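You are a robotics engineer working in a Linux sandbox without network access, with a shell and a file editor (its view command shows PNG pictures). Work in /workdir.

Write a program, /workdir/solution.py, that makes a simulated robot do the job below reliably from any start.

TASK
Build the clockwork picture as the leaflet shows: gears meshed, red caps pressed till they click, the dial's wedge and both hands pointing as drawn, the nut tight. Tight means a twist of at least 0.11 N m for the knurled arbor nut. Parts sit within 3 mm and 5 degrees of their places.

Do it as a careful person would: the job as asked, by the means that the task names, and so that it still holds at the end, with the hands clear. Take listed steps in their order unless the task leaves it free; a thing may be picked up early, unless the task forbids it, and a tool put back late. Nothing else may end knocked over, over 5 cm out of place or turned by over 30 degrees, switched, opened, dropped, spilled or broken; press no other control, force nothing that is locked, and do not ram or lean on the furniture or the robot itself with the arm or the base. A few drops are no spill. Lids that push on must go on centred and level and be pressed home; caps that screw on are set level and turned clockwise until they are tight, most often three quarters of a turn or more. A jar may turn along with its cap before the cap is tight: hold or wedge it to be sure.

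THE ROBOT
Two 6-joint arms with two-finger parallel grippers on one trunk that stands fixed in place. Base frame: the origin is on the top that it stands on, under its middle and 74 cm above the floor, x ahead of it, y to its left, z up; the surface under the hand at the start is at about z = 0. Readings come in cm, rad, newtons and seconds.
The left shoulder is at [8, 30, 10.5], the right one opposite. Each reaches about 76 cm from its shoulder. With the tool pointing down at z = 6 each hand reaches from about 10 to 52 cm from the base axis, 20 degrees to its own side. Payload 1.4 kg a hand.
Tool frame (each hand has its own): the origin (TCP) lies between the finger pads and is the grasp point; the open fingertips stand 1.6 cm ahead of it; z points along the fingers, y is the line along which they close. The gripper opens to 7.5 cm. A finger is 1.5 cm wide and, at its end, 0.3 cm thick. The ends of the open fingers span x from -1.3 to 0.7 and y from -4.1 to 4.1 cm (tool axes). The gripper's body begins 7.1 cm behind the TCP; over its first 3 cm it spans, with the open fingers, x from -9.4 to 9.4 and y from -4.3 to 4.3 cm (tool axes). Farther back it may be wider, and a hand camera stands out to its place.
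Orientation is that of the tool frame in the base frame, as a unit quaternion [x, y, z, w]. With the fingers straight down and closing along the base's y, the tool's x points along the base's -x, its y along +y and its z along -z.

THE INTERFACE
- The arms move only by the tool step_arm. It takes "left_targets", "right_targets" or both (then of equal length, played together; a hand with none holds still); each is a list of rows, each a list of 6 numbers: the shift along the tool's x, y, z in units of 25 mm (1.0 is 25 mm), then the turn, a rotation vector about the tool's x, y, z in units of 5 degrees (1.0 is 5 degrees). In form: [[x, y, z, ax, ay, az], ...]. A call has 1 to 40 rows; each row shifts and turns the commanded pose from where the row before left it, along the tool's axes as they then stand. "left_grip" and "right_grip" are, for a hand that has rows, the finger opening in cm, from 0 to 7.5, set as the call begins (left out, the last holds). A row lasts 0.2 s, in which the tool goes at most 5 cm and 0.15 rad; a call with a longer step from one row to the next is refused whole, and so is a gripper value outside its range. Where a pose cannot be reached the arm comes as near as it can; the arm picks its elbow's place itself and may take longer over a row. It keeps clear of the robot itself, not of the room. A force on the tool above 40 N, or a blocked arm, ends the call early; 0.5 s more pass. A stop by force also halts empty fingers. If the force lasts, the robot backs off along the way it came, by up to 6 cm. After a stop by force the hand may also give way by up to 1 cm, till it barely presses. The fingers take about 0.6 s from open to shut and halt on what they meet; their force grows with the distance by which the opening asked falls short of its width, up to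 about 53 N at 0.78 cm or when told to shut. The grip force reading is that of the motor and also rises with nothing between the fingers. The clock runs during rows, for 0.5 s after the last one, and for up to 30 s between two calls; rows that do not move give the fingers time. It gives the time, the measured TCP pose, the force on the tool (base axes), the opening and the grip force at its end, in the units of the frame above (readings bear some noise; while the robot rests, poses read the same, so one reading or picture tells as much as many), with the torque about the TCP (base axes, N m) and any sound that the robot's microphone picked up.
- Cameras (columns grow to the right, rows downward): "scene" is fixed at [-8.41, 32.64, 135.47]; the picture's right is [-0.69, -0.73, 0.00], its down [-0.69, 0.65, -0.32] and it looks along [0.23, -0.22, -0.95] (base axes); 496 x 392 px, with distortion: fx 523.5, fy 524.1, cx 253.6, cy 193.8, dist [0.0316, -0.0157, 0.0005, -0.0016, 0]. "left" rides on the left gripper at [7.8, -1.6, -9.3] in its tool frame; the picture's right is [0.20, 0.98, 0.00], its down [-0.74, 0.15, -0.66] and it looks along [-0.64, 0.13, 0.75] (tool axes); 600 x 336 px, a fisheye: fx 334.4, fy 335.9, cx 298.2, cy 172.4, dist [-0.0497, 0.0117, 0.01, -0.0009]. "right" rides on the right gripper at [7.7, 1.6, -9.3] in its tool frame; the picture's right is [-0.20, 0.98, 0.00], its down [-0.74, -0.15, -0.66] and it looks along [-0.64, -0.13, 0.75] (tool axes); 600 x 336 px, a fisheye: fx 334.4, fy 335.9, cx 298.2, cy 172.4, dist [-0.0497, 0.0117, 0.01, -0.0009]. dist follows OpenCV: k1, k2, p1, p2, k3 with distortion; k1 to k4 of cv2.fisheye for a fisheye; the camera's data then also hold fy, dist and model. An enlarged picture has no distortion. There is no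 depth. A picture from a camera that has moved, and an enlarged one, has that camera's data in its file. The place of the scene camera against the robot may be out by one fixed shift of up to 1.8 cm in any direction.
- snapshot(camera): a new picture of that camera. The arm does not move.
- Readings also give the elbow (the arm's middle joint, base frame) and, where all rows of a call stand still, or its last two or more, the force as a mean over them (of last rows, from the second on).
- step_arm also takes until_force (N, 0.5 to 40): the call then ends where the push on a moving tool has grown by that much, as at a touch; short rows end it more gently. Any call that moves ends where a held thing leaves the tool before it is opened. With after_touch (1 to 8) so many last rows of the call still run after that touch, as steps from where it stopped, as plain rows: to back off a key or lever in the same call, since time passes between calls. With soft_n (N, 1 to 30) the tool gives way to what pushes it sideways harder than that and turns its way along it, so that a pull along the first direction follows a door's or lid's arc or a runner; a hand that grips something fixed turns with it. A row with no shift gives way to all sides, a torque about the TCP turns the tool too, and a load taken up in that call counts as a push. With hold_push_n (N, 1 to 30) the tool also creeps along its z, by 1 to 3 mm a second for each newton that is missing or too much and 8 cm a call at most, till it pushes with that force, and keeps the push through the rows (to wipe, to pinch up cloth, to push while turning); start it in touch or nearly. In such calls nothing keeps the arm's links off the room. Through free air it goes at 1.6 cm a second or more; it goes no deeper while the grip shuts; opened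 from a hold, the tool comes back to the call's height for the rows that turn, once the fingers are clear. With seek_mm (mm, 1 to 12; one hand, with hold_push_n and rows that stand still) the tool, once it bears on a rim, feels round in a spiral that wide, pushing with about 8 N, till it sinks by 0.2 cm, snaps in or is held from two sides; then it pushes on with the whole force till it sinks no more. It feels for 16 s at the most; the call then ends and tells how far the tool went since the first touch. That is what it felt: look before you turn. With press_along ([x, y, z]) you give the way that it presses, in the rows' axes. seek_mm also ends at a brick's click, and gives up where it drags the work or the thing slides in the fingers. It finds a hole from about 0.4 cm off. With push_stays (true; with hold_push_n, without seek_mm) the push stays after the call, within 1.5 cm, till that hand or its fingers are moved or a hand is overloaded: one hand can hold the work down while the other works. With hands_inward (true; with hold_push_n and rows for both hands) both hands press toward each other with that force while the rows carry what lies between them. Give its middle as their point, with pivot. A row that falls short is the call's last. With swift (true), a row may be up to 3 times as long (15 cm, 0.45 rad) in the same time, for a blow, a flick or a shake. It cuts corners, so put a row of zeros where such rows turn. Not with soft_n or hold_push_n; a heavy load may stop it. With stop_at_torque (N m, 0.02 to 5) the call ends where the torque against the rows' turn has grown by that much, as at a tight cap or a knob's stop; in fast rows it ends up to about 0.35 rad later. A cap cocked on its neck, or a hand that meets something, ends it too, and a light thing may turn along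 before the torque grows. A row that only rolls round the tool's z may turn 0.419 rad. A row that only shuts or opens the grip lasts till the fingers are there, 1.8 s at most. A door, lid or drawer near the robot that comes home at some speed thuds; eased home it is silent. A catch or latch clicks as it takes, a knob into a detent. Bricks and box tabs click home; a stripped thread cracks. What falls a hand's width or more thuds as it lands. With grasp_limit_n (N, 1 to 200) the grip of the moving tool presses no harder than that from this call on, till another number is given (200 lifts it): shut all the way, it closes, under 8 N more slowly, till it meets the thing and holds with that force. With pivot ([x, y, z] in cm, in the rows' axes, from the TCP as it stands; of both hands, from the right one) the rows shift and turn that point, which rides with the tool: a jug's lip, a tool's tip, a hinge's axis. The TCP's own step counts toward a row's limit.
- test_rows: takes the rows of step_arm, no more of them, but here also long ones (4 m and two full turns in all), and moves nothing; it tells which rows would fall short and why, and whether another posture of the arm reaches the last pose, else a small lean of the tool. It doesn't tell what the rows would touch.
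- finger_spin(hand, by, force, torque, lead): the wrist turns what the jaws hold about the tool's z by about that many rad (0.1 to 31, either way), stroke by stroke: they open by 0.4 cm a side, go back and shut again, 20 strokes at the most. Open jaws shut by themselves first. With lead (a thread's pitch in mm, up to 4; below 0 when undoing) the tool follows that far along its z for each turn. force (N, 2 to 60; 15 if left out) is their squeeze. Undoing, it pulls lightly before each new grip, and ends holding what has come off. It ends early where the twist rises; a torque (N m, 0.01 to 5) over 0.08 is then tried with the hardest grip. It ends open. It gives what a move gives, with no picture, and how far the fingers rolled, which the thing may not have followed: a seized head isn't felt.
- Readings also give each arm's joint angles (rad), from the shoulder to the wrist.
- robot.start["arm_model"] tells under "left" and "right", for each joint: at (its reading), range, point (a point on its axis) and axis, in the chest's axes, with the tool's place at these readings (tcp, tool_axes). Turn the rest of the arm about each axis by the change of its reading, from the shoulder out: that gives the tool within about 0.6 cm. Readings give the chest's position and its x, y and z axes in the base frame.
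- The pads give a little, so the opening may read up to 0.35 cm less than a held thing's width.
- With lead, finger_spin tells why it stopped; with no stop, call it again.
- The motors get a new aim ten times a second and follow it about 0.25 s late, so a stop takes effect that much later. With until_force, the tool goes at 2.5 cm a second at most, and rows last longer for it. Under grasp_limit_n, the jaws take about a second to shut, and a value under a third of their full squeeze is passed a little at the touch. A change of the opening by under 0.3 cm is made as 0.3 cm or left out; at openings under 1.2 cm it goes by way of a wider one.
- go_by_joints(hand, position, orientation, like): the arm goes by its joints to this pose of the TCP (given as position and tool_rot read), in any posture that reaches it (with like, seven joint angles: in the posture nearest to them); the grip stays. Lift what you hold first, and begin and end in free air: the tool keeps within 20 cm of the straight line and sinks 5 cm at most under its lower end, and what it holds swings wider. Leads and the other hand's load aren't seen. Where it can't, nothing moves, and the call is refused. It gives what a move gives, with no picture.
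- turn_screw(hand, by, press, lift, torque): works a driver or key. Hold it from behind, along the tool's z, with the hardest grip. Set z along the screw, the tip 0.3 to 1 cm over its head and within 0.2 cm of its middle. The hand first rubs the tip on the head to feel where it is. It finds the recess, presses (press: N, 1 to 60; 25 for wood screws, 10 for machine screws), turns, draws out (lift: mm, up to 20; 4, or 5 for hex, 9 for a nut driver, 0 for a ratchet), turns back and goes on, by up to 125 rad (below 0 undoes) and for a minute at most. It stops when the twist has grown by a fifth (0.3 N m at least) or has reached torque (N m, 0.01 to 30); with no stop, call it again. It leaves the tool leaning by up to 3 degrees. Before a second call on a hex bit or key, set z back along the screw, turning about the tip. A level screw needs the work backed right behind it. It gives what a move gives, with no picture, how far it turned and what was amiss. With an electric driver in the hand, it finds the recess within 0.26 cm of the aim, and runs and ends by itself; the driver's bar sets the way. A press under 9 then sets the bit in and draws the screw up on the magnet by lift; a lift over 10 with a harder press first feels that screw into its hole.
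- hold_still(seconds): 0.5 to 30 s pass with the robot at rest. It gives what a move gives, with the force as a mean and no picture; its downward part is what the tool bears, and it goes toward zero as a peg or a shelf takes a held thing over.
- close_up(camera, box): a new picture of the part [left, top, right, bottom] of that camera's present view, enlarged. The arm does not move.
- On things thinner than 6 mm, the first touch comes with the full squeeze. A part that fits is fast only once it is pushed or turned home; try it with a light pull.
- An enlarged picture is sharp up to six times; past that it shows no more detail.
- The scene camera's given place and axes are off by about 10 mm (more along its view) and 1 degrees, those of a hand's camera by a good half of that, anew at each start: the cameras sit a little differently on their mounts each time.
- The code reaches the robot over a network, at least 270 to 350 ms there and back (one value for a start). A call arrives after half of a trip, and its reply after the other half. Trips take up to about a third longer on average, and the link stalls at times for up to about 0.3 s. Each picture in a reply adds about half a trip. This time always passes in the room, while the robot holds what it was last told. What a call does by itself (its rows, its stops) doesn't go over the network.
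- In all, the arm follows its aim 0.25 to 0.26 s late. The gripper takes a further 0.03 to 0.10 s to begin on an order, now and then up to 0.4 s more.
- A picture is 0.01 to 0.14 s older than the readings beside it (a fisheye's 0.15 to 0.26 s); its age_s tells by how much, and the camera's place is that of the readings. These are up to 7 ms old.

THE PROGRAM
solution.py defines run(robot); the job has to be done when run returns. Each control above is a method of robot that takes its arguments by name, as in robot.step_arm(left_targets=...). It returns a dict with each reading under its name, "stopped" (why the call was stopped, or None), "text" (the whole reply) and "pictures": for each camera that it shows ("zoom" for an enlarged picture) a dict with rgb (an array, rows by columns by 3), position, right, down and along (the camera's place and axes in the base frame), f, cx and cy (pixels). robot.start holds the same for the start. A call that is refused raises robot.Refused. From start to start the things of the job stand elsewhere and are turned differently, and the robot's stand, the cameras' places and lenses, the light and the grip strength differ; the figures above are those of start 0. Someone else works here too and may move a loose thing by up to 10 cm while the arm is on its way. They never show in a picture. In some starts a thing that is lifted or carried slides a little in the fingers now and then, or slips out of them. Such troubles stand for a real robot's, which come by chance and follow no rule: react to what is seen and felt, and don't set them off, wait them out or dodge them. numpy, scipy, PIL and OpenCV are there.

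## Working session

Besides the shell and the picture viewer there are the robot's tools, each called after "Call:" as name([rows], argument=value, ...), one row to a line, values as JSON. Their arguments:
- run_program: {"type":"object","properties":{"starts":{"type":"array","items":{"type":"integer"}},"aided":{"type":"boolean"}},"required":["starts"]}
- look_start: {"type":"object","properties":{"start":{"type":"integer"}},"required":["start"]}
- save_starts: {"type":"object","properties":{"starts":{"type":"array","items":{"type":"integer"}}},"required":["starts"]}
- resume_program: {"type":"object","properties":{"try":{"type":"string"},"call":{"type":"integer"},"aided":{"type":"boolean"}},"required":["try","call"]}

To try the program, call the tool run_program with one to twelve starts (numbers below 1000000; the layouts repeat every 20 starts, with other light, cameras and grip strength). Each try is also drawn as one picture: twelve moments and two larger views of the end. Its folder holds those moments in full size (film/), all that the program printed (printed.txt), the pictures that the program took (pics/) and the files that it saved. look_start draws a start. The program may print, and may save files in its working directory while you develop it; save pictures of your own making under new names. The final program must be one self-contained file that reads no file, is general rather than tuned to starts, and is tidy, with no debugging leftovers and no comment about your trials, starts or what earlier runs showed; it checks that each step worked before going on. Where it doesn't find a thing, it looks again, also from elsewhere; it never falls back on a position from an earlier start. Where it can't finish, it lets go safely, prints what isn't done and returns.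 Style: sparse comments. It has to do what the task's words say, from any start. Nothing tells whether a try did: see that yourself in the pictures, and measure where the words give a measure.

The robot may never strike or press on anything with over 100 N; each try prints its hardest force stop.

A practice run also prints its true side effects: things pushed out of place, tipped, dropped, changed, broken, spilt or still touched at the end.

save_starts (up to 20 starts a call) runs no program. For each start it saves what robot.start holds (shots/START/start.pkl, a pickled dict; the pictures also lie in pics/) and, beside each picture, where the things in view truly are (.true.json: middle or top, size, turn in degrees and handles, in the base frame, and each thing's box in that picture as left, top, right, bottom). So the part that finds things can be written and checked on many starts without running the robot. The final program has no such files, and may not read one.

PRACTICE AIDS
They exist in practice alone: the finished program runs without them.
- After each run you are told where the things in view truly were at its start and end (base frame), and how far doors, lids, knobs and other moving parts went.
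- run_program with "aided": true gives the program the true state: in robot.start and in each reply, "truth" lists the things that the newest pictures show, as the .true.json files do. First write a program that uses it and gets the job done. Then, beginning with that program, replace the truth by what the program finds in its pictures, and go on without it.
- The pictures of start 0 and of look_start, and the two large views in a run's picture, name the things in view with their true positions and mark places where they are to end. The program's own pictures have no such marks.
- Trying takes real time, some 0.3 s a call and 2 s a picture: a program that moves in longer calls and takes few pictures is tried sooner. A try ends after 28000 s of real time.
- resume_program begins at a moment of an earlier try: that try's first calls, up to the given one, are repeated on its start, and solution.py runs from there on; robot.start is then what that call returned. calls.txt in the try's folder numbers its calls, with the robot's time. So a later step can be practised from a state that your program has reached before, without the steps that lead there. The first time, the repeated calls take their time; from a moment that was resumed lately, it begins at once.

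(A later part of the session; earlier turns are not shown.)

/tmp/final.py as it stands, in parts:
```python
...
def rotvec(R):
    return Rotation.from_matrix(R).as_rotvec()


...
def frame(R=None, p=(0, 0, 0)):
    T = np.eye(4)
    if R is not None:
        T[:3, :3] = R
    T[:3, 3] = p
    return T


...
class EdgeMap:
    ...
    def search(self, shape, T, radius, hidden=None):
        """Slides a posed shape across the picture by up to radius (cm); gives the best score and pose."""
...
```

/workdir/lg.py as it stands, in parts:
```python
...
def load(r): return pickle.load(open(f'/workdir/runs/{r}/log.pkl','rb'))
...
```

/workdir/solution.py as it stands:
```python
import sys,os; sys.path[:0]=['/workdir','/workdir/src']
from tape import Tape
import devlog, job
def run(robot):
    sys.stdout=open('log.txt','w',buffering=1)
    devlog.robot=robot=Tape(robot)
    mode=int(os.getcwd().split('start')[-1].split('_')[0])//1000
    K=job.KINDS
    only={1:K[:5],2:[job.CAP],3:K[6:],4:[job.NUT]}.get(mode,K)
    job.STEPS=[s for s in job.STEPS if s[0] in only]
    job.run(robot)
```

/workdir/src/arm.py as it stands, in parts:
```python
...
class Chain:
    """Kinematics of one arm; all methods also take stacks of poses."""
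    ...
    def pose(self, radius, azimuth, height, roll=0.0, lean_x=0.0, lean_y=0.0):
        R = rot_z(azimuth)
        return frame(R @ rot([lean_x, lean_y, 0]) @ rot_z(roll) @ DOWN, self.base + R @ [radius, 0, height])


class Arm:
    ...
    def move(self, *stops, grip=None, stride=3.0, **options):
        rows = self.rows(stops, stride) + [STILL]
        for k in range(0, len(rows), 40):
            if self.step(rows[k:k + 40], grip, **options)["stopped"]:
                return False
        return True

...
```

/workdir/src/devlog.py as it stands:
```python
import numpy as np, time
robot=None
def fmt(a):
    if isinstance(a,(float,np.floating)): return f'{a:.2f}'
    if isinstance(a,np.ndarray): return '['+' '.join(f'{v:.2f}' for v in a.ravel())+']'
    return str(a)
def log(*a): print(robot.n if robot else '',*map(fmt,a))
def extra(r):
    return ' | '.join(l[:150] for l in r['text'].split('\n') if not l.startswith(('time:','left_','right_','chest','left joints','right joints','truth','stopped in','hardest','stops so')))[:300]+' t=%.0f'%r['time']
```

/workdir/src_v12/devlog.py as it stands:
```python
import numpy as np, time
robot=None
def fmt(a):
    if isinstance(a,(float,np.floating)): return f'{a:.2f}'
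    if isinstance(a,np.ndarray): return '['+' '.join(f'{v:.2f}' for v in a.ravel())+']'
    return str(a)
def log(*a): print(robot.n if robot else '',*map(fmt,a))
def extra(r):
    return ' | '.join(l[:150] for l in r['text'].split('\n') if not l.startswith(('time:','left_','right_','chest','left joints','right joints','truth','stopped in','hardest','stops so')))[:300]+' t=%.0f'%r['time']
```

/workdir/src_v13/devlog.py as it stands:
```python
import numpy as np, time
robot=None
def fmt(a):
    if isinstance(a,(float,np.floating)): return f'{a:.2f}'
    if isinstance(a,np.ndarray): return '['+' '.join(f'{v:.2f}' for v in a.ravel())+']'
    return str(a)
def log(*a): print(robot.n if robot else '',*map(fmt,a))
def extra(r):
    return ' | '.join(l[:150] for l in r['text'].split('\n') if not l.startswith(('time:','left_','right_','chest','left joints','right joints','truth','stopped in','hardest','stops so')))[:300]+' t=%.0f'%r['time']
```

```bash
cd /workdir && grep TEST runs/008_start31/log.txt | sed -E "s/\['stopped.*pictures'\]//; s/left hand would fall short: //" | cut -c1-330 | head -50; grep -n "TEST" -B22 runs/008_start31/solution.py | head -60
```

```text
TEST 0 0 2.5  row 21, 22, 23, 24, 25, 26, 27, 28 (row 21: the arm would meet the robot's body; short by 1.0 cm and 0.0 rad; no clear posture reaches the last pose from here; it does with the tool turned by [0.227, 0.471, 0.0] rad about the base axes)
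TEST 0 0 8  row 24, 25, 26, 27, 28 (row 24: the arm would meet the robot's body; short by 0.6 cm and 0.0 rad; no clear posture reaches the last pose from here; it does with the tool turned by [0.105, 0.244, 0.0] rad about the base axes)
TEST 0 0 16  row 25, 26, 27, 28 (row 25: joint 4 at its end (1 is at the shoulder); short by 1.1 cm and 0.0 rad; no clear posture reaches the last pose from here; it does with the tool turned by [0.087, -0.244, 0.0] rad about the base axes)
TEST 0 15 2.5  row 17, 18, 19, 20, 21, 22, 23, 24, 25, 26, 27, 28 (row 17: the arm would meet the robot's body; short by 0.6 cm and 0.0 rad; no clear posture reaches the last pose from here)
TEST 0 15 8  row 20, 21, 22, 23, 24, 25, 26, 27, 28 (row 20: the arm would meet the robot's body; short by 0.8 cm and 0.0 rad; no clear posture reaches the last pose from here; it does with the tool turned by [0.209, 0.471, 0.087] rad about the base axes)
TEST 0 15 16  every row is in reach
TEST 0 35 2.5  row 16, 17, 18, 19, 20, 21, 22, 23, 24, 25, 26, 27, 28 (row 16: the arm would meet the robot's body; short by 0.7 cm and 0.0 rad; no clear posture reaches the last pose from here)
TEST 0 35 8  row 15, 16, 17, 18, 19, 20, 21, 22, 23, 24, 25, 26, 27, 28 (row 15: the arm would meet the robot's body; short by 0.5 cm and 0.0 rad; no clear posture reaches the last pose from here; it does with the tool turned by [0.157, 0.454, 0.209] rad about the base axes)
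TEST 0 35 16  every row is in reach
TEST 45 0 2.5  row 27, 28 (row 27: the arm would meet the robot's body; short by 0.7 cm and 0.0 rad; no clear posture reaches the last pose from here; it does with the tool turned by [-0.244, 0.105, 0.0] rad about the base axes)
TEST 45 0 8  row 28 (row 28: the arm would meet the robot's body; short by 1.3 cm and 0.0 rad; no clear posture reaches the last pose from here; it does with the tool turned by [-0.471, 0.227, 0.0] rad about the base axes)
TEST 45 0 16  row 23, 24, 25, 26, 27, 28 (row 23: joint 4 at its end (1 is at the shoulder); short by 0.5 cm and 0.0 rad; no clear posture reaches the last pose from here)
TEST 90 0 2.5  row 25, 26, 27, 28 (row 25: the arm would meet the robot's body; short by 0.4 cm and 0.0 rad; no clear posture reaches the last pose from here; it does with the tool turned by [-0.175, 0.489, 0.0] rad about the base axes)
TEST 90 0 8  row 27, 28 (row 27: the arm would meet the robot's body; short by 0.5 cm and 0.0 rad; no clear posture reaches the last pose from here; it does with the tool turned by [-0.471, 0.227, 0.0] rad about the base axes)
TEST 90 0 16  row 21, 22, 23, 24, 25, 26, 27, 28 (row 21: joint 4 at its end (1 is at the shoulder); short by 1.0 cm and 0.0 rad; no clear posture reaches the last pose from here)
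TEST -90 0 2.5  row 26, 27, 28 (row 26: the arm would meet the robot's body; short by 0.6 cm and 0.0 rad; no clear posture reaches the last pose from here; it does with the tool turned by [-0.175, 0.489, 0.0] rad about the base axes)
TEST -90 0 8  row 27, 28 (row 27: the arm would meet the robot's body; short by 0.4 cm and 0.0 rad; no clear posture reaches the last pose from here; it does with the tool turned by [0.227, 0.471, 0.0] rad about the base axes)
TEST -90 0 16  row 21, 22, 23, 24, 25, 26, 27, 28 (row 21: joint 4 at its end (1 is at the shoulder); short by 1.1 cm and 0.0 rad; no clear posture reaches the last pose from here)
TEST 112 0 2.5  row 25, 26, 27, 28 (row 25: the arm would meet the robot's body; short by 1.1 cm and 0.0 rad; no clear posture reaches the last pose from here; it does with the tool turned by [-0.349, 0.384, 0.0] rad about the base axes)
TEST 112 0 8  row 26, 27, 28 (row 26: the arm would meet the robot's body; short by 0.6 cm and 0.0 rad; no clear posture reaches the last pose from here)
TEST 112 0 16  row 19, 20, 21, 22, 23, 24, 25, 26, 27, 28 (row 19: joint 4 at its end (1 is at the shoulder); short by 1.1 cm and 0.0 rad; no clear posture reaches the last pose from here)
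TEST 90 35 2.5  row 23, 24, 25, 26, 27, 28 (row 23: joint 6 at its end (1 is at the shoulder); short by 0.8 cm and 0.0 rad; no clear posture reaches the last pose from here)
TEST 90 35 8  row 23, 24, 25, 26, 27, 28 (row 23: joint 6 at its end (1 is at the shoulder); short by 0.8 cm and 0.0 rad; no clear posture reaches the last pose from here)
TEST 90 35 16  row 6, 7, 8, 9, 10, 11, 12, 13, 14, 15, 16, 17, 18, 19, 20, 21, 22, 23, 24, 25, 26, 27, 28 (row 6: joint 4 at its end (1 is at the shoulder); short by 0.5 cm and 0.105 rad; no clear posture reaches the last pose from here)
TEST 90 -35 2.5  row 26, 27, 28 (row 26: the arm would meet the robot's body; short by 0.4 cm and 0.0 rad; no clear posture reaches the last pose from here; it does with the tool turned by [-0.14, 0.401, -0.297] rad about the base axes)
TEST 90 -35 8  row 28 (row 28: the arm would meet the robot's body; short by 1.0 cm and 0.0 rad; no clear posture reaches the last pose from here; it does with the tool turned by [-0.227, 0.07, -0.105] rad about the base axes)
TEST 90 -35 16  row 3, 4, 5, 6, 11, 12, 13, 14, 15, 16, 17, 18, 19, 20, 21, 22, 23, 24, 25, 26, 27, 28 (row 3: joint 4 at its end (1 is at the shoulder); short by 1.6 cm and 0.279 rad; no clear posture reaches the last pose from here)
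TEST 0 -35 2.5  row 4, 5, 6, 25, 26, 27, 28 (row 4: joint 4 at its end (1 is at the shoulder); short by 0.7 cm and 0.035 rad; no clear posture reaches the last pose from here; it does with the tool turned by [-0.209, 0.122, 0.105] rad about the base axes)
TEST 0 -35 8  row 2, 3, 4, 5, 6, 25, 26, 27, 28 (row 2: joint 4 at its end (1 is at the shoulder); short by 0.3 cm and 0.017 rad; no clear posture reaches the last pose from here; it does with the tool turned by [-0.209, 0.122, 0.105] rad about the base axes)
TEST 0 -35 16  row 2, 3, 4, 5, 6, 25, 26, 27, 28 (row 2: joint 4 at its end (1 is at the shoulder); short by 1.8 cm and 0.122 rad; no clear posture reaches the last pose from here)
1-import sys; sys.path.insert(0,'/workdir')
2-from dev0 import *
3-def run(robot):
4-    sys.stdout=open('log.txt','w',buffering=1)
5-    d=Dev2(robot)
6-    def pol(h,r,az,z):
7-        b=d.K[h].base; return np.array([b[0]+r*np.cos(np.radians(az)),b[1]+r*np.sin(np.radians(az)),z])
8-    # fingers by their own cameras
9-    for h,sg in(('left',1),('right',-1)):
10-        p=pol(h,30,0,14); d.go(h,p,D)
11-        for g in (7.5,4,1.6,0):
12-            d.go(h,p,D,grip=g); d.r=robot.step_arm(**{h+'_targets':[[0]*6]*3}); print(d.r[h+'_opening'],d.r[h+'_finger_force'])
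13-            d.zoom(h,[150,100,450,230],f'fing{g}')
14-            if g<2: d.zoom(h,[245,110,355,170],f'fing{g}')
15-        d.go(h,p,D,grip=2)
16-    # reach
17-    for roll,tilt in ((0,0),(0,15),(0,35),(45,0),(90,0),(-90,0),(112,0),(90,35),(90,-35),(0,-35)):
18-        for z in (2.5,8,16):
19-            p0=pol('left',30,20,z); R=d.ori('left',p0,roll,tilt)
20-            rw=rows(*pose(d.r,'left'),p0,R,n=6)
21-            rw+=rows(p0,R,pol('left',8,20,z),R,n=22)
22:            r=robot.test_rows(left_targets=rw); print('TEST',roll,tilt,z,[k for k in r],r['text'][:400].replace('\n',' | '))
```

```bash
cd /workdir && cat > solution.py <<'E'
import sys,re,pickle,time; sys.path[:0]=['/workdir','/workdir/src']
from job import *
def run(robot):
    sys.stdout=open('log.txt','w',buffering=1)
    rng=np.random.default_rng(1); out=[]
    for side,n in (('left',450),('right',250)):
        arm=Arm(robot,side); way=1 if side=='left' else -1
        arm.move(arm.chain.pose(26,0,9))
        t=time.time()
        for k in range(n):
            roll=rng.uniform(-118,118)*DEG; lean=rng.uniform(-40,25)*DEG*(rng.random()<0.75); z=rng.choice([1.8,2.4,3,4.5,6.5,9,11]); az=way*rng.uniform(-50,60)*DEG
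            rs=np.r_[27,24,22,20.5,19,18,np.arange(17,5.9,-0.4)]
            poses=[]
            for r in rs:
                T=arm.chain.pose(r,az,z,roll); poses.append(T@frame(rot([0,lean,0])))
            P=np.array([arm.reading,arm.chain.pose(27,az,7,roll/2),arm.chain.pose(27,az,z,roll)]+poses)
            st=np.linalg.inv(P[:-1])@P[1:]
            rows=np.c_[st[:,:3,3]/2.5,rotvec(st[:,:3,:3])/(5*DEG)].tolist()
            try: r=robot.test_rows(**{side+'_targets':rows})
            except robot.Refused as e: print('refused',e); continue
            out.append((side,roll,lean,z,az,P[1:],r['text']))
            if k%50==0: print(k,time.time()-t,r['text'][:300]); pickle.dump((robot.start['arm_model'],out),open('probe.pkl','wb'))
        arm.move(arm.chain.pose(24,way*0.3,13))
    pickle.dump((robot.start['arm_model'],out),open('probe.pkl','wb'))
E
```

```text
(no output)
```

Call:
run_program(starts=[6016], aided=true)

```text
start 6016: the program ran to its end; ended at 267 s after 704 calls; force stops 0; side effects: none; picture: runs/017_start6016/film.png
truly, at the start (base frame, cm): painted slate with axles middle [29.5, 0.0, 2.6], turned -90.0 degrees; brass gear wheel middle [35.9, 30.4, 1.4], turned 157.0 degrees; silver gear wheel middle [15.8, 31.4, 0.8], turned -144.0 degrees; copper gear wheel middle [38.3, 19.1, 1.4], turned -161.0 degrees; black gear wheel middle [27.8, 22.3, 1.4], turned -104.0 degrees; blue gear wheel middle [24.3, 37.0, 1.4], turned -90.0 degrees; clock dial middle [33.6, -25.3, 1.1], turned -79.0 degrees; black hour hand middle [28.7, -40.2, 1.1], turned 140.0 degrees; blue minute hand middle [21.4, -38.1, 1.1], turned 23.0 degrees; red axle cap middle [29.4, -16.1, 0.7], turned -165.0 degrees; red axle cap middle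 [36.4, -16.6, 1.0], turned -170.0 degrees; red axle cap middle [26.1, -23.2, 1.3], turned 50.0 degrees; red axle cap middle [41.8, -38.4, 0.7], turned 106.0 degrees; red axle cap middle [23.7, -32.9, 1.3], turned 118.0 degrees; knurled arbor nut middle [28.4, -34.2, 1.2], turned 115.0 degrees; clock parts board middle [30.2, -29.6, 0.3], turned -93.0 degrees
truly, at the end (base frame, cm): painted slate with axles middle [29.5, 0.0, 2.6], turned -90.0 degrees; brass gear wheel middle [35.9, 30.4, 1.4], turned 157.0 degrees; silver gear wheel middle [15.8, 31.4, 0.8], turned -144.0 degrees; copper gear wheel middle [38.3, 19.1, 1.4], turned -161.0 degrees; black gear wheel middle [27.8, 22.3, 1.4], turned -104.0 degrees; blue gear wheel middle [24.3, 37.0, 1.4], turned -90.0 degrees; clock dial middle [33.6, -25.3, 1.1], turned -79.0 degrees; black hour hand middle [28.7, -40.2, 1.1], turned 140.0 degrees; blue minute hand middle [21.4, -38.1, 1.1], turned 23.0 degrees; red axle cap middle [29.4, -16.1, 0.7], turned -165.0 degrees; red axle cap middle [36.4, -16.6, 1.0], turned -170.0 degrees; red axle cap middle [26.1, -23.2, 1.3], turned 50.0 degrees; red axle cap middle [41.8, -38.4, 0.7], turned 106.0 degrees; red axle cap middle [23.7, -32.9, 1.3], turned 118.0 degrees; knurled arbor nut middle [28.4, -34.2, 1.2], turned 115.0 degrees; clock parts board middle [30.2, -29.6, 0.3], turned -93.0 degrees
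```

```bash
cd /workdir; cut -c1-330 runs/017_start6016/log.txt | head -20; cat > m_body.py <<'E'
import sys,re,pickle; sys.path[:0]=['/workdir','/workdir/src']
from job import *
np.set_printoptions(linewidth=200,suppress=True,precision=2)
model,out=pickle.load(open('runs/017_start6016/probe.pkl','rb'))
start=pickle.load(open('shots/16/start.pkl','rb')); start['arm_model']=model
CH={s:Chain(start,s) for s in('left','right')}
D=[]
for side,roll,lean,z,az,P,text in out:
    m=re.search(r'row ([\d, ]+) \(row (\d+): ([^;]*);',text)
    if not m: D.append((side,roll,lean,z,az,P,len(P),'none')); continue
    D.append((side,roll,lean,z,az,P,int(m[2])-1,m[3]))
if __name__=='__main__':
    import collections
    print(collections.Counter((d[7][:30],d[6]<3) for d in D))
    for zs in((1.8,2.4,3),(4.5,6.5),(9,11)):
        print('z',zs)
        for lo,hi in((-40,-25),(-25,-12),(-12,-0.01),(-0.01,0.01),(0.01,12),(12,25)):
            L=sorted([(round(d[1]/DEG*(1 if d[0]=='left' else -1)),round(float(norm((d[5][min(d[6],len(d[5])-1),:3,3]-CH[d[0]].base)[:2])),1),'' if 'body' in d[7] else 'j') for d in D if d[3] in zs and lo<=d[2]/DEG<hi and d[6]>=3])
            print(' lean',lo,hi,' '.join(f'{a}:{b}{c}' for a,b,c in L[::1+len(L)//24]))
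E
python m_body.py
```

```text
    step left 4 [31.83 29.92 8.85] F [1.30 -0.60 -0.20] 7.49   t=2
0 0.8424501419067383 left hand would fall short: row 31, 32, 33, 34, 35, 36 (row 31: the arm would meet the robot's body; short by 0.4 cm and 0.0 rad; no clear posture reaches the last pose from here)
50 72.27331209182739 left hand would fall short: row 21, 22, 23, 24, 25, 26, 27, 28, 29, 30, 31, 32, 33, 34, 35, 36 (row 21: the arm would meet the robot's body; short by 0.5 cm and 0.0 rad; no clear posture reaches the last pose from here)
100 145.71840620040894 left hand would fall short: row 23, 24, 25, 26, 27, 28, 29, 30, 31, 32, 33, 34, 35, 36 (row 23: the arm would meet the robot's body; short by 0.4 cm and 0.0 rad; no clear posture reaches the last pose from here)
150 228.45325326919556 left hand would fall short: row 32, 33, 34, 35, 36 (row 32: the arm would meet the robot's body; short by 0.4 cm and 0.0 rad; no clear posture reaches the last pose from here; it does with the tool turned by [-0.052, 0.262, 0.0] rad about the base axes)
200 311.99832940101624 left hand would fall short: row 17, 18, 19, 20, 21, 22, 23, 24, 25, 26, 27, 28, 29, 30, 31, 32, 33, 34, 35, 36 (row 17: the arm would meet the robot's body; short by 0.5 cm and 0.0 rad; no clear posture reaches the last pose from here)
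250 381.5925078392029 left hand would fall short: row 24, 25, 26, 27, 28, 29, 30, 31, 32, 33, 34, 35, 36 (row 24: the arm would meet the robot's body; short by 0.5 cm and 0.0 rad; no clear posture reaches the last pose from here)
300 446.9209282398224 left hand would fall short: row 25, 26, 27, 28, 29, 30, 31, 32, 33, 34, 35, 36 (row 25: the arm would meet the robot's body; short by 0.6 cm and 0.0 rad; no clear posture reaches the last pose from here)
350 512.7595624923706 left hand would fall short: row 8, 9, 10, 11, 12, 13, 14, 15, 16, 17, 18, 19, 20, 21, 22, 23, 24, 25, 26, 27, 28, 29, 30, 31, 32, 33, 34, 35, 36 (row 8: joint 6 at its end (1 is at the shoulder); short by 1.0 cm and 0.0 rad; no clear posture reaches the last pose from here)
400 575.2274580001831 left hand would fall short: row 24, 25, 26, 27, 28, 29, 30, 31, 32, 33, 34, 35, 36 (row 24: the arm would meet the robot's body; short by 0.5 cm and 0.0 rad; no clear posture reaches the last pose from here)
    step left 5 [29.02 37.23 13.07] F [-0.30 -0.80 -0.50] 7.49   t=170
    step right 4 [32.01 -29.96 8.97] F [1.60 -0.10 0.50] 7.49   t=172
0 1.3965065479278564 right hand would fall short: row 20, 21, 22, 23, 24, 25, 26, 27, 28, 29, 30, 31, 32, 33, 34, 35, 36 (row 20: the arm would meet the robot's body; short by 0.4 cm and 0.0 rad; no clear posture reaches the last pose from here; it does with the tool turned by [-0.401, 0.332, 0.0] rad about the base axe
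50 75.89172887802124 right hand would fall short: row 17, 18, 19, 20, 21, 22, 23, 24, 25, 26, 27, 28, 29, 30, 31, 32, 33, 34, 35, 36 (row 17: joint 6 at its end (1 is at the shoulder); short by 0.6 cm and 0.0 rad; no clear posture reaches the last pose from here)
100 145.41184425354004 right hand would fall short: row 17, 18, 19, 20, 21, 22, 23, 24, 25, 26, 27, 28, 29, 30, 31, 32, 33, 34, 35, 36 (row 17: the arm would meet the robot's body; short by 0.5 cm and 0.0 rad; no clear posture reaches the last pose from here)
150 216.17652249336243 right hand would fall short: row 21, 22, 23, 24, 25, 26, 27, 28, 29, 30, 31, 32, 33, 34, 35, 36 (row 21: the arm would meet the robot's body; short by 0.5 cm and 0.0 rad; no clear posture reaches the last pose from here)
200 284.13186621665955 right hand would fall short: row 21, 22, 23, 24, 25, 26, 27, 28, 29, 30, 31, 32, 33, 34, 35, 36 (row 21: the arm would meet the robot's body; short by 0.4 cm and 0.0 rad; no clear posture reaches the last pose from here)
    step right 5 [28.95 -37.31 12.92] F [-0.60 -0.10 -0.90] 7.49   t=267
Counter({("the arm would meet the robot's", False): 649, ('joint 6 at its end (1 is at th', True): 20, ('joint 6 at its end (1 is at th', False): 18, ('joint 4 at its end (1 is at th', False): 8, ('joint 4 at its end (1 is at th', True): 3, ('joint 4, 6 at its end (1 is at', False): 2})
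z (1.8, 2.4, 3)
 lean -40 -25 -99:12.6 -92:12.6 -88:12.2 -65:12.6 -51:12.6 -34:14.6 -24:18.0 -16:19.0 -5:19.0 5:18.0 8:20.5 19:15.8 24:20.5 40:13.0 52:13.0 60:12.6 68:13.0 73:13.0 98:12.2j
 lean -25 -12 -116:22.0j -98:13.8 -93:12.6 -85:12.6 -72:13.0 -48:11.4 -27:18.0 -2:18.0 10:16.6 23:13.8 27:13.0 35:12.6 38:14.2 51:12.2 72:13.0 87:12.6 111:24.0j 114:18.0j
 lean -12 -0.01 -115:14.2 -112:13.8 -109:13.4 -73:11.8 -47:12.2 -44:13.0 -40:13.4 -28:15.8 -23:16.6 0:18.0 13:13.4 15:13.8 19:13.4 57:13.0 72:12.6 79:12.6 81:13.8 87:13.0 97:12.6 113:13.8
 lean -0.01 0.01 -117:14.2 -114:14.2 -96:12.6 -78:12.2 -72:12.2 -58:11.4 -55:13.4 -46:11.4 -31:14.6 -13:16.2 -3:15.8 11:13.8 18:12.2 23:11.4 32:8.2 48:9.8 50:10.2 62:13.4 69:12.2 76:13.8 82:12.6 99:12.6 110:13.4
 lean 0.01 12 -117:14.6 -110:13.4 -75:13.0 -58:11.0 -43:11.8 -29:15.0 -19:15.0 9:12.6 15:11.4 30:7.8 54:9.0 59:10.6 62:10.6 75:12.2 80:12.2 105:13.4 110:15.0
 lean 12 25 -107:14.2 -103:13.4 -99:11.8 -79:11.4 -78:14.2 -66:9.8 -63:9.4 -59:9.4 -33:12.6 -19:13.4 1:11.4 9:11.4 25:8.2 45:11.0 65:10.2 71:12.6 84:13.4 96:12.2 103:14.6 113:14.6
z (4.5, 6.5)
 lean -40 -25 -105:24.0j -93:16.2j -83:12.6 -77:13.0 -71:13.4 -54:13.8 -41:12.2 -11:20.5 -10:20.5 0:20.5 5:20.5 24:14.2 37:12.2 42:11.8 46:12.2 69:13.4 82:12.6 90:12.2
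 lean -25 -12 -117:22.0j -91:12.2 -73:13.0 -66:12.6 -50:12.2 -38:11.8 0:18.0 13:15.8 26:11.4 49:12.2 58:12.6 66:12.2 91:12.2 110:17.0j
 lean -12 -0.01 -117:13.4 -114:13.4 -100:12.2 -77:12.6 -42:10.2 -30:15.4 -6:16.2 11:11.4 41:12.6 59:12.2 74:12.2 111:13.4 116:13.4
 lean -0.01 0.01 -117:14.6 -104:12.6 -96:12.6 -84:12.2 -68:11.8 -59:11.8 -54:11.4 -39:12.2 -27:14.6 -23:13.4 -3:13.8 10:13.4 20:10.2 25:11.8 29:9.4 49:9.8 86:12.2 98:12.6 109:12.6
 lean 0.01 12 -115:13.8 -108:13.4 -89:12.2 -62:11.4 -43:11.4 -16:11.4 -3:11.8 10:11.4 14:9.0 18:10.6 23:8.6 27:8.2 30:7.4 97:12.2 107:12.6 111:13.8
 lean 12 25 -107:12.6 -98:12.2 -82:11.8 -51:10.6 -43:11.0 -27:10.2 -15:9.8 1:9.4 28:10.6 46:12.6 52:9.0 81:11.4 102:12.6
z (9, 11)
 lean -40 -25 -105:17.0j -91:13.0j -72:12.2 -55:10.6j -38:10.2 -29:15.4 -14:18.0 -10:19.0 24:7.4 39:9.8 46:11.4 55:11.8 66:11.8 68:11.0j 77:11.8 83:11.8j 99:14.2j
 lean -25 -12 -107:11.8 -97:11.0 -87:11.4 -57:10.2 -45:9.4 -17:15.4 -7:15.8 3:15.0 9:12.6 23:7.8 31:7.8 50:10.2 75:11.4 84:11.8 98:11.4 110:11.4
 lean -12 -0.01 -102:11.4 -92:11.4 -66:10.2 -31:11.8 -22:9.4 -3:11.0 5:8.6 10:7.8 14:6.2 17:7.0 44:9.0 56:10.2 58:10.2 81:11.4 86:11.4 93:11.4 94:10.6
 lean -0.01 0.01 -116:11.4 -109:11.0 -81:10.2 -51:9.4 -40:9.0 -33:8.6 -13:11.0 -10:11.0 2:9.0 14:7.4 15:7.0 34:8.2 68:10.6 82:10.6 91:11.0 96:11.8 116:11.0
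 lean 0.01 12 -111:12.2 -80:9.8 -60:10.2 -44:9.4 -42:9.0 -34:8.6 -25:7.8 -7:10.6 12:6.2 40:8.6 53:9.8 68:10.6 72:11.0 82:11.0 90:11.4 102:10.6
 lean 12 25 -113:13.0 -102:10.6 -101:10.6 -83:10.6 -77:9.8 -37:8.6 -16:8.2 -11:8.2 9:6.2 46:9.4 59:10.2 61:10.2 72:10.6 84:9.8 100:11.4 112:12.6
```

```bash
cd /workdir && ls && wc -l src/*.py && cat stub.py && cat build.py
```

```text
Ts.pkl
__pycache__
a_cue.py
a_joint.py
a_wall.py
build.py
calib.py
capT.pkl
dev0.py
dv.py
gear.pkl
kin.py
lg.py
m_body.py
m_cap.py
m_cap2.py
m_f2.py
m_f3.py
m_fing.py
m_gear.py
m_slate.py
m_small.py
mont.py
o_cap.py
o_col.py
o_cue.py
o_cue2.py
o_flat.py
o_fp.py
o_loc.py
o_plan.py
o_stroke.py
o_stroke2.py
o_tint.py
pics
pics.py
prof.py
runs
shots
slate.pkl
sm.py
small.pkl
solution.py
src
src_v12
src_v13
start0
stub.py
tape.py
truth.py
v
  201 src/arm.py
  241 src/bench.py
    9 src/devlog.py
  264 src/fit.py
   86 src/geo.py
  472 src/job.py
  153 src/parts.py
  204 src/plan.py
  154 src/search.py
 1784 total
import sys,os; sys.path[:0]=['/workdir','/workdir/src']
from tape import Tape
import devlog, job
def run(robot):
    sys.stdout=open('log.txt','w',buffering=1)
    devlog.robot=robot=Tape(robot)
    mode=int(os.getcwd().split('start')[-1].split('_')[0])//1000
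    K=job.KINDS
    only={1:K[:5],2:[job.CAP],3:K[6:],4:[job.NUT]}.get(mode,K)
    job.STEPS=[s for s in job.STEPS if s[0] in only]
    job.run(robot)
import re
order='geo fit parts arm search bench plan job'.split()
out=[]
for m in order:
    s=open(f'/workdir/src/{m}.py').read()
    s=re.sub(r'^from (%s) import \*\n'%'|'.join(order),'',s,flags=re.M)
    s=re.sub(r'^from devlog import.*\n','',s,flags=re.M)
    s=re.sub(r'^ *log\(.*\n','',s,flags=re.M)
    out.append(s.strip('\n'))
print('\n\n\n'.join(out))
```

```bash
cd /workdir && cat src/geo.py src/arm.py
```

```text
import contextlib
import itertools
import weakref

import cv2
from devlog import log, extra
import numpy as np
from scipy.spatial import ConvexHull
from scipy.spatial.transform import Rotation

UP = np.array([0.0, 0.0, 1.0])
DOWN = np.diag([-1.0, 1.0, -1.0])
DEG = np.pi / 180
norm = np.linalg.norm


def unit(v):
    return v / (norm(v, axis=-1, keepdims=True) + 1e-12)


def wrap(a, period=2 * np.pi):
    return (a + period / 2) % period - period / 2


def rot(v):
    return cv2.Rodrigues(np.asarray(v, float))[0]


def rotvec(R):
    return Rotation.from_matrix(R).as_rotvec()


def rot_z(a):
    return rot([0, 0, a])


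def angle(a, b):
    return np.arctan2(norm(np.cross(a, b)), a @ b)


def turn_onto(a, b):
    axis = np.cross(a, b)
    if norm(axis) < 1e-9:
        axis = np.cross(a, [0.6, 0.8, 0.0])
    return rot(unit(axis) * angle(a, b))


def frame(R=None, p=(0, 0, 0)):
    T = np.eye(4)
    if R is not None:
        T[:3, :3] = R
    T[:3, 3] = p
    return T


def inv(T):
    return frame(T[:3, :3].T, -T[:3, :3].T @ T[:3, 3])


def apply(T, X):
    return np.asarray(X, float) @ T[:3, :3].T + T[:3, 3]


def shifted(T, d):
    return frame(T[:3, :3], T[:3, 3] + d)


def turned(T, R, about):
    return frame(R @ T[:3, :3], about + R @ (T[:3, 3] - about))


def gap(A, B):
    return norm(A[:3, 3] - B[:3, 3]), norm(rotvec(A[:3, :3].T @ B[:3, :3]))


def heading(v):
    return np.arctan2(v[1], v[0])


def ring(r, n, phase=0.0):
    a = phase + np.arange(n) * 2 * np.pi / n
    return r * np.c_[np.cos(a), np.sin(a)]


def box(w, h, at=(0, 0)):
    return np.array([[-w, -h], [w, -h], [w, h], [-w, h]]) / 2 + at
from parts import *

REAL_JOINTS = [0, 1, 3, 4, 5, 6]
STILL = [0.0] * 6
WIDE = [75, 0, 525, 168]


class Setback(Exception):
    """A step did not work out."""


class Lost(Setback):
    """A part is nowhere to be found."""


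class Astray(Setback):
    """An arm does not see the slate where it was."""

    def __init__(self, arm):
        super().__init__("the slate is not where it was")
        self.arm = arm


class Chain:
    """Kinematics of one arm; all methods also take stacks of poses."""

    def __init__(self, start, side):
        model, chest = start["arm_model"][side], np.array(start["chest position"])
        self.at, self.range, axes, points = (np.array(model[key], float)[REAL_JOINTS]
                                             for key in ("at", "range", "axis", "point"))
        self.axes, self.points = unit(axes), points + chest
        self.base = self.points[0] * [1, 1, 0]
        self.home = frame(Rotation.from_matrix(np.array(model["tool_axes"]).T).as_matrix(), model["tcp"] + chest)
        self.twists = np.zeros((6, 4, 4))
        self.twists[:, :3, :3] = np.cross(np.eye(3), self.axes[:, None])
        self.twists[:, :3, 3] = np.cross(self.points, self.axes)

    def forward(self, q):
        T, screws = np.eye(4), []
        for i, twist in enumerate(self.twists):
            a = (q[..., i] - self.at[i])[..., None, None]
            T = T @ (np.eye(4) + np.sin(a) * twist + (1 - np.cos(a)) * (twist @ twist))
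            screws.append((T[..., :3, :3] @ self.axes[i], T[..., :3, :3] @ self.points[i] + T[..., :3, 3]))
        T = T @ self.home
        return T, np.stack([np.concatenate([np.cross(w, T[..., :3, 3] - p), 20 * w], -1) for w, p in screws], -1)

    def solve(self, T):
        """Joint angles for the poses T and how far (rad) they stay inside their ranges."""
        azimuth = np.arctan2(T[..., 1, 3] - self.base[1], T[..., 0, 3] - self.base[0])
        yaw = np.arctan2(-T[..., 0, 1] - T[..., 1, 0], T[..., 1, 1] - T[..., 0, 0])
        q = self.at + azimuth[..., None] * np.eye(6)[0] * self.axes[0, 2]
        q[..., 5] += wrap(yaw - azimuth) * np.sign(self.axes[5, 2])
        for _ in range(14):
            now, J = self.forward(q)
            spin = 10 * np.cross(now[..., :3, :3], T[..., :3, :3], axis=-2).sum(-1)
            error = np.concatenate([T[..., :3, 3] - now[..., :3, 3], spin], -1)[..., None]
            Jt = np.swapaxes(J, -1, -2)
            step = np.linalg.solve(Jt @ J + 0.2 * np.eye(6), Jt @ error)[..., 0]
            q = q + step / np.maximum(1, np.abs(step).max(-1, keepdims=True) / 0.5)
            if np.abs(error).max() < 1e-3:
                break
        slack = np.minimum(q - self.range[:, 0], self.range[:, 1] - q).min(-1)
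        return q, np.where(np.abs(error).max((-1, -2)) < 0.02, slack, -1.0)

    def polar(self, T):
        """A pose as radius, azimuth, height, roll and two leans about the arm's own base."""
        p = T[:3, 3] - self.base
        M = rot_z(-heading(p)) @ T[:3, :3] @ DOWN
        lean = turn_onto(UP, M[:, 2])
        return np.r_[norm(p[:2]), heading(p), p[2], heading(lean.T @ M[:, 0]), rotvec(lean)[:2]]

    def pose(self, radius, azimuth, height, roll=0.0, lean_x=0.0, lean_y=0.0):
        R = rot_z(azimuth)
        return frame(R @ rot([lean_x, lean_y, 0]) @ rot_z(roll) @ DOWN, self.base + R @ [radius, 0, height])


class Arm:
    def __init__(self, robot, side):
        self.robot, self.side = robot, side
        self.chain = Chain(robot.start, side)
        self.offsets, self.heard = np.zeros(6), ""
        self.note(robot.start)
        self.lens = lens = robot.start["pictures"][side]
        axes = Rotation.from_matrix(np.c_[lens["right"], lens["down"], lens["along"]]).as_matrix()
        self.mount = inv(self.reading) @ frame(axes, lens["position"])
        self.load, self.measured, self.white = None, False, np.ones(3)

    def note(self, reply):
        value = {key[len(self.side) + 1:]: v for key, v in reply.items() if key.startswith(self.side + "_")}
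        self.reading = frame(Rotation.from_quat(value["tool_rot"]).as_matrix(), value["position"])
        self.joints = np.array(value["joint angles"])[REAL_JOINTS]
        self.opening = value["opening"]
        self.force = np.array(value.get("mean force", value["contact_force"]))
        self.reply, self.heard = reply, self.heard + str(reply.get("heard") or "")
        self.tool = self.corrected(self.offsets)
        return reply

    def corrected(self, offsets):
        """The tool's pose if each joint truly stands off its reading by these offsets."""
        read, true = self.chain.forward(np.array([self.joints, self.joints + offsets]))[0]
        return true @ inv(read) @ self.reading

    @property
    def eye(self):
        return self.tool @ self.mount

    def slack(self, T):
        q, slack = self.chain.solve(T)
        q = q - self.offsets
        inside = np.minimum(q - self.chain.range[:, 0], self.chain.range[:, 1] - q).min(-1)
        return np.where(slack > -1, inside, -1.0)

    def raised(self, T, height):
        """The pose T at another height, leaning outward as far as the joints need."""
        radius, azimuth, _, roll, lean_x, lean_y = self.chain.polar(T)
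        poses = np.array([self.chain.pose(radius + max(0, 15 - radius) * min(1, k / 4), azimuth, height, roll,
                                          lean_x * (1 - k / 16), lean_y - 3 * k * DEG) for k in range(16)])
        return poses[np.minimum(self.slack(poses), 0.04).argmax()]

    def travel(self, *stops, height, **options):
        """Goes up to the height, across, and down through the stops."""
        up = [self.raised(self.tool, height)] if self.tool[2, 3] < height - 0.3 else []
        return self.move(*up, self.raised(stops[0], max(height, stops[0][2, 3])), *stops, **options)

    def rows(self, stops, stride):
        """Rows through the given tool poses, on arcs round the base."""
        path = [self.tool]
        for T in stops:
            a, b = self.chain.polar(path[-1]), self.chain.polar(T)
            d = b - a
            length = norm([d[0], d[1] * max(a[0], b[0]), d[2]])
            n = int(max(length / stride, (abs(d[1] + d[3]) + norm(d[4:])) / 0.11)) + 1
            path += [self.chain.pose(*(a + d * k / n)) for k in range(1, n + 1)]
        path = np.array(path)
        q, slack = self.chain.solve(path)
        known = np.flatnonzero(slack > -1)
        fixes = self.chain.forward(q - self.offsets)[0] @ np.linalg.inv(self.chain.forward(q)[0])
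        fixes = fixes[known[np.abs(known - np.arange(len(path))[:, None]).argmin(axis=1)]]
        path = fixes @ path
        steps = np.linalg.inv(path[:-1]) @ path[1:]
        return np.c_[steps[:, :3, 3] / 2.5, rotvec(steps[:, :3, :3]) / (5 * DEG)].tolist()

    def step(self, rows, grip=None, **options):
        if grip is not None:
            options[self.side + "_grip"] = float(grip)
        self.note(self.robot.step_arm(**{self.side + "_targets": rows}, **options))
        log("   step", self.side, len(rows), self.tool[:3, 3], "F", self.force, self.opening, (self.reply["stopped"] or "").split(";")[0].replace("the force on the tool changed by as much as was asked", "touch"), extra(self.reply))
        return self.reply

    def move(self, *stops, grip=None, stride=3.0, **options):
        rows = self.rows(stops, stride) + [STILL]
        for k in range(0, len(rows), 40):
            if self.step(rows[k:k + 40], grip, **options)["stopped"]:
                return False
        return True

    def grip(self, opening, **options):
        self.step([STILL] * 4, opening, **options)

    def solids(self, load=True):
        """The gripper, and what it holds, in the camera frame."""
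        tool = inv(self.mount)
        out = [(tool, PALM)] + [(tool @ frame(p=(0, side * self.opening / 2, 0)), piece)
                                for side, pieces in FINGERS.items() for piece in pieces]
        if load and self.load:
            out += [(tool @ self.load.in_hand, piece) for piece in self.load.kind.solids]
        return out

    def pixels(self, P):
        """Where points in the camera frame lie in the fisheye picture."""
        off = norm(P[..., :2], axis=-1, keepdims=True)
        a = np.arctan2(off, P[..., 2:])
        a = a * np.polyval([*self.lens["dist"][::-1], 1], a * a)
        return P[..., :2] / (off + 1e-9) * a * [self.lens["f"], self.lens["fy"]] + [self.lens["cx"], self.lens["cy"]]

    def sees(self, P, margin=12):
        uv = self.pixels(P)
        return ((uv > margin) & (uv < np.array(self.lens["rgb"].shape[1::-1]) - margin)).all(-1)

    def picture(self, frame_box):
        return View(self.robot.close_up(camera=self.side, box=[float(v) for v in frame_box])["pictures"]["zoom"])

    def zoom(self, P, radius):
        """A picture of a ball about the point P of the camera frame."""
        size = np.array(self.lens["rgb"].shape[1::-1])
        half = np.clip(self.lens["f"] * np.arctan(radius / norm(P)), 52, size[1] / 2 - 1)
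        middle = np.clip(self.pixels(P), half, size - half)
        return self.picture([*(middle - half), *(middle + half)])

    def find_fingers(self):
        """Corrects the camera's place on the gripper from a picture of the open fingers."""
        view, shape, given = self.picture([150, 100, 450, 230]), finger_shape(self.opening), inv(self.mount)
        edges = EdgeMap(view, 3)
        seeds = sorted((edges.search(shape, shifted(given, [0, 0, dz]), 1.5) for dz in np.arange(-1.5, 1.6, 0.2)),
                       key=lambda f: -f.score)
        prior = given, np.diag([1, 1, 1, 3e4, 3e4, 3e4])
        best = max((fit([view], shape, seed.T, (8, 5, 4, 3), prior=prior) for seed in seeds[:4]), key=lambda f: f.score)
        log("fingers", best.score, (inv(best.T) - self.mount)[:3, 3])
        if best.score > 0.65:
            self.mount = inv(best.T)
        return best.score > 0.65
```

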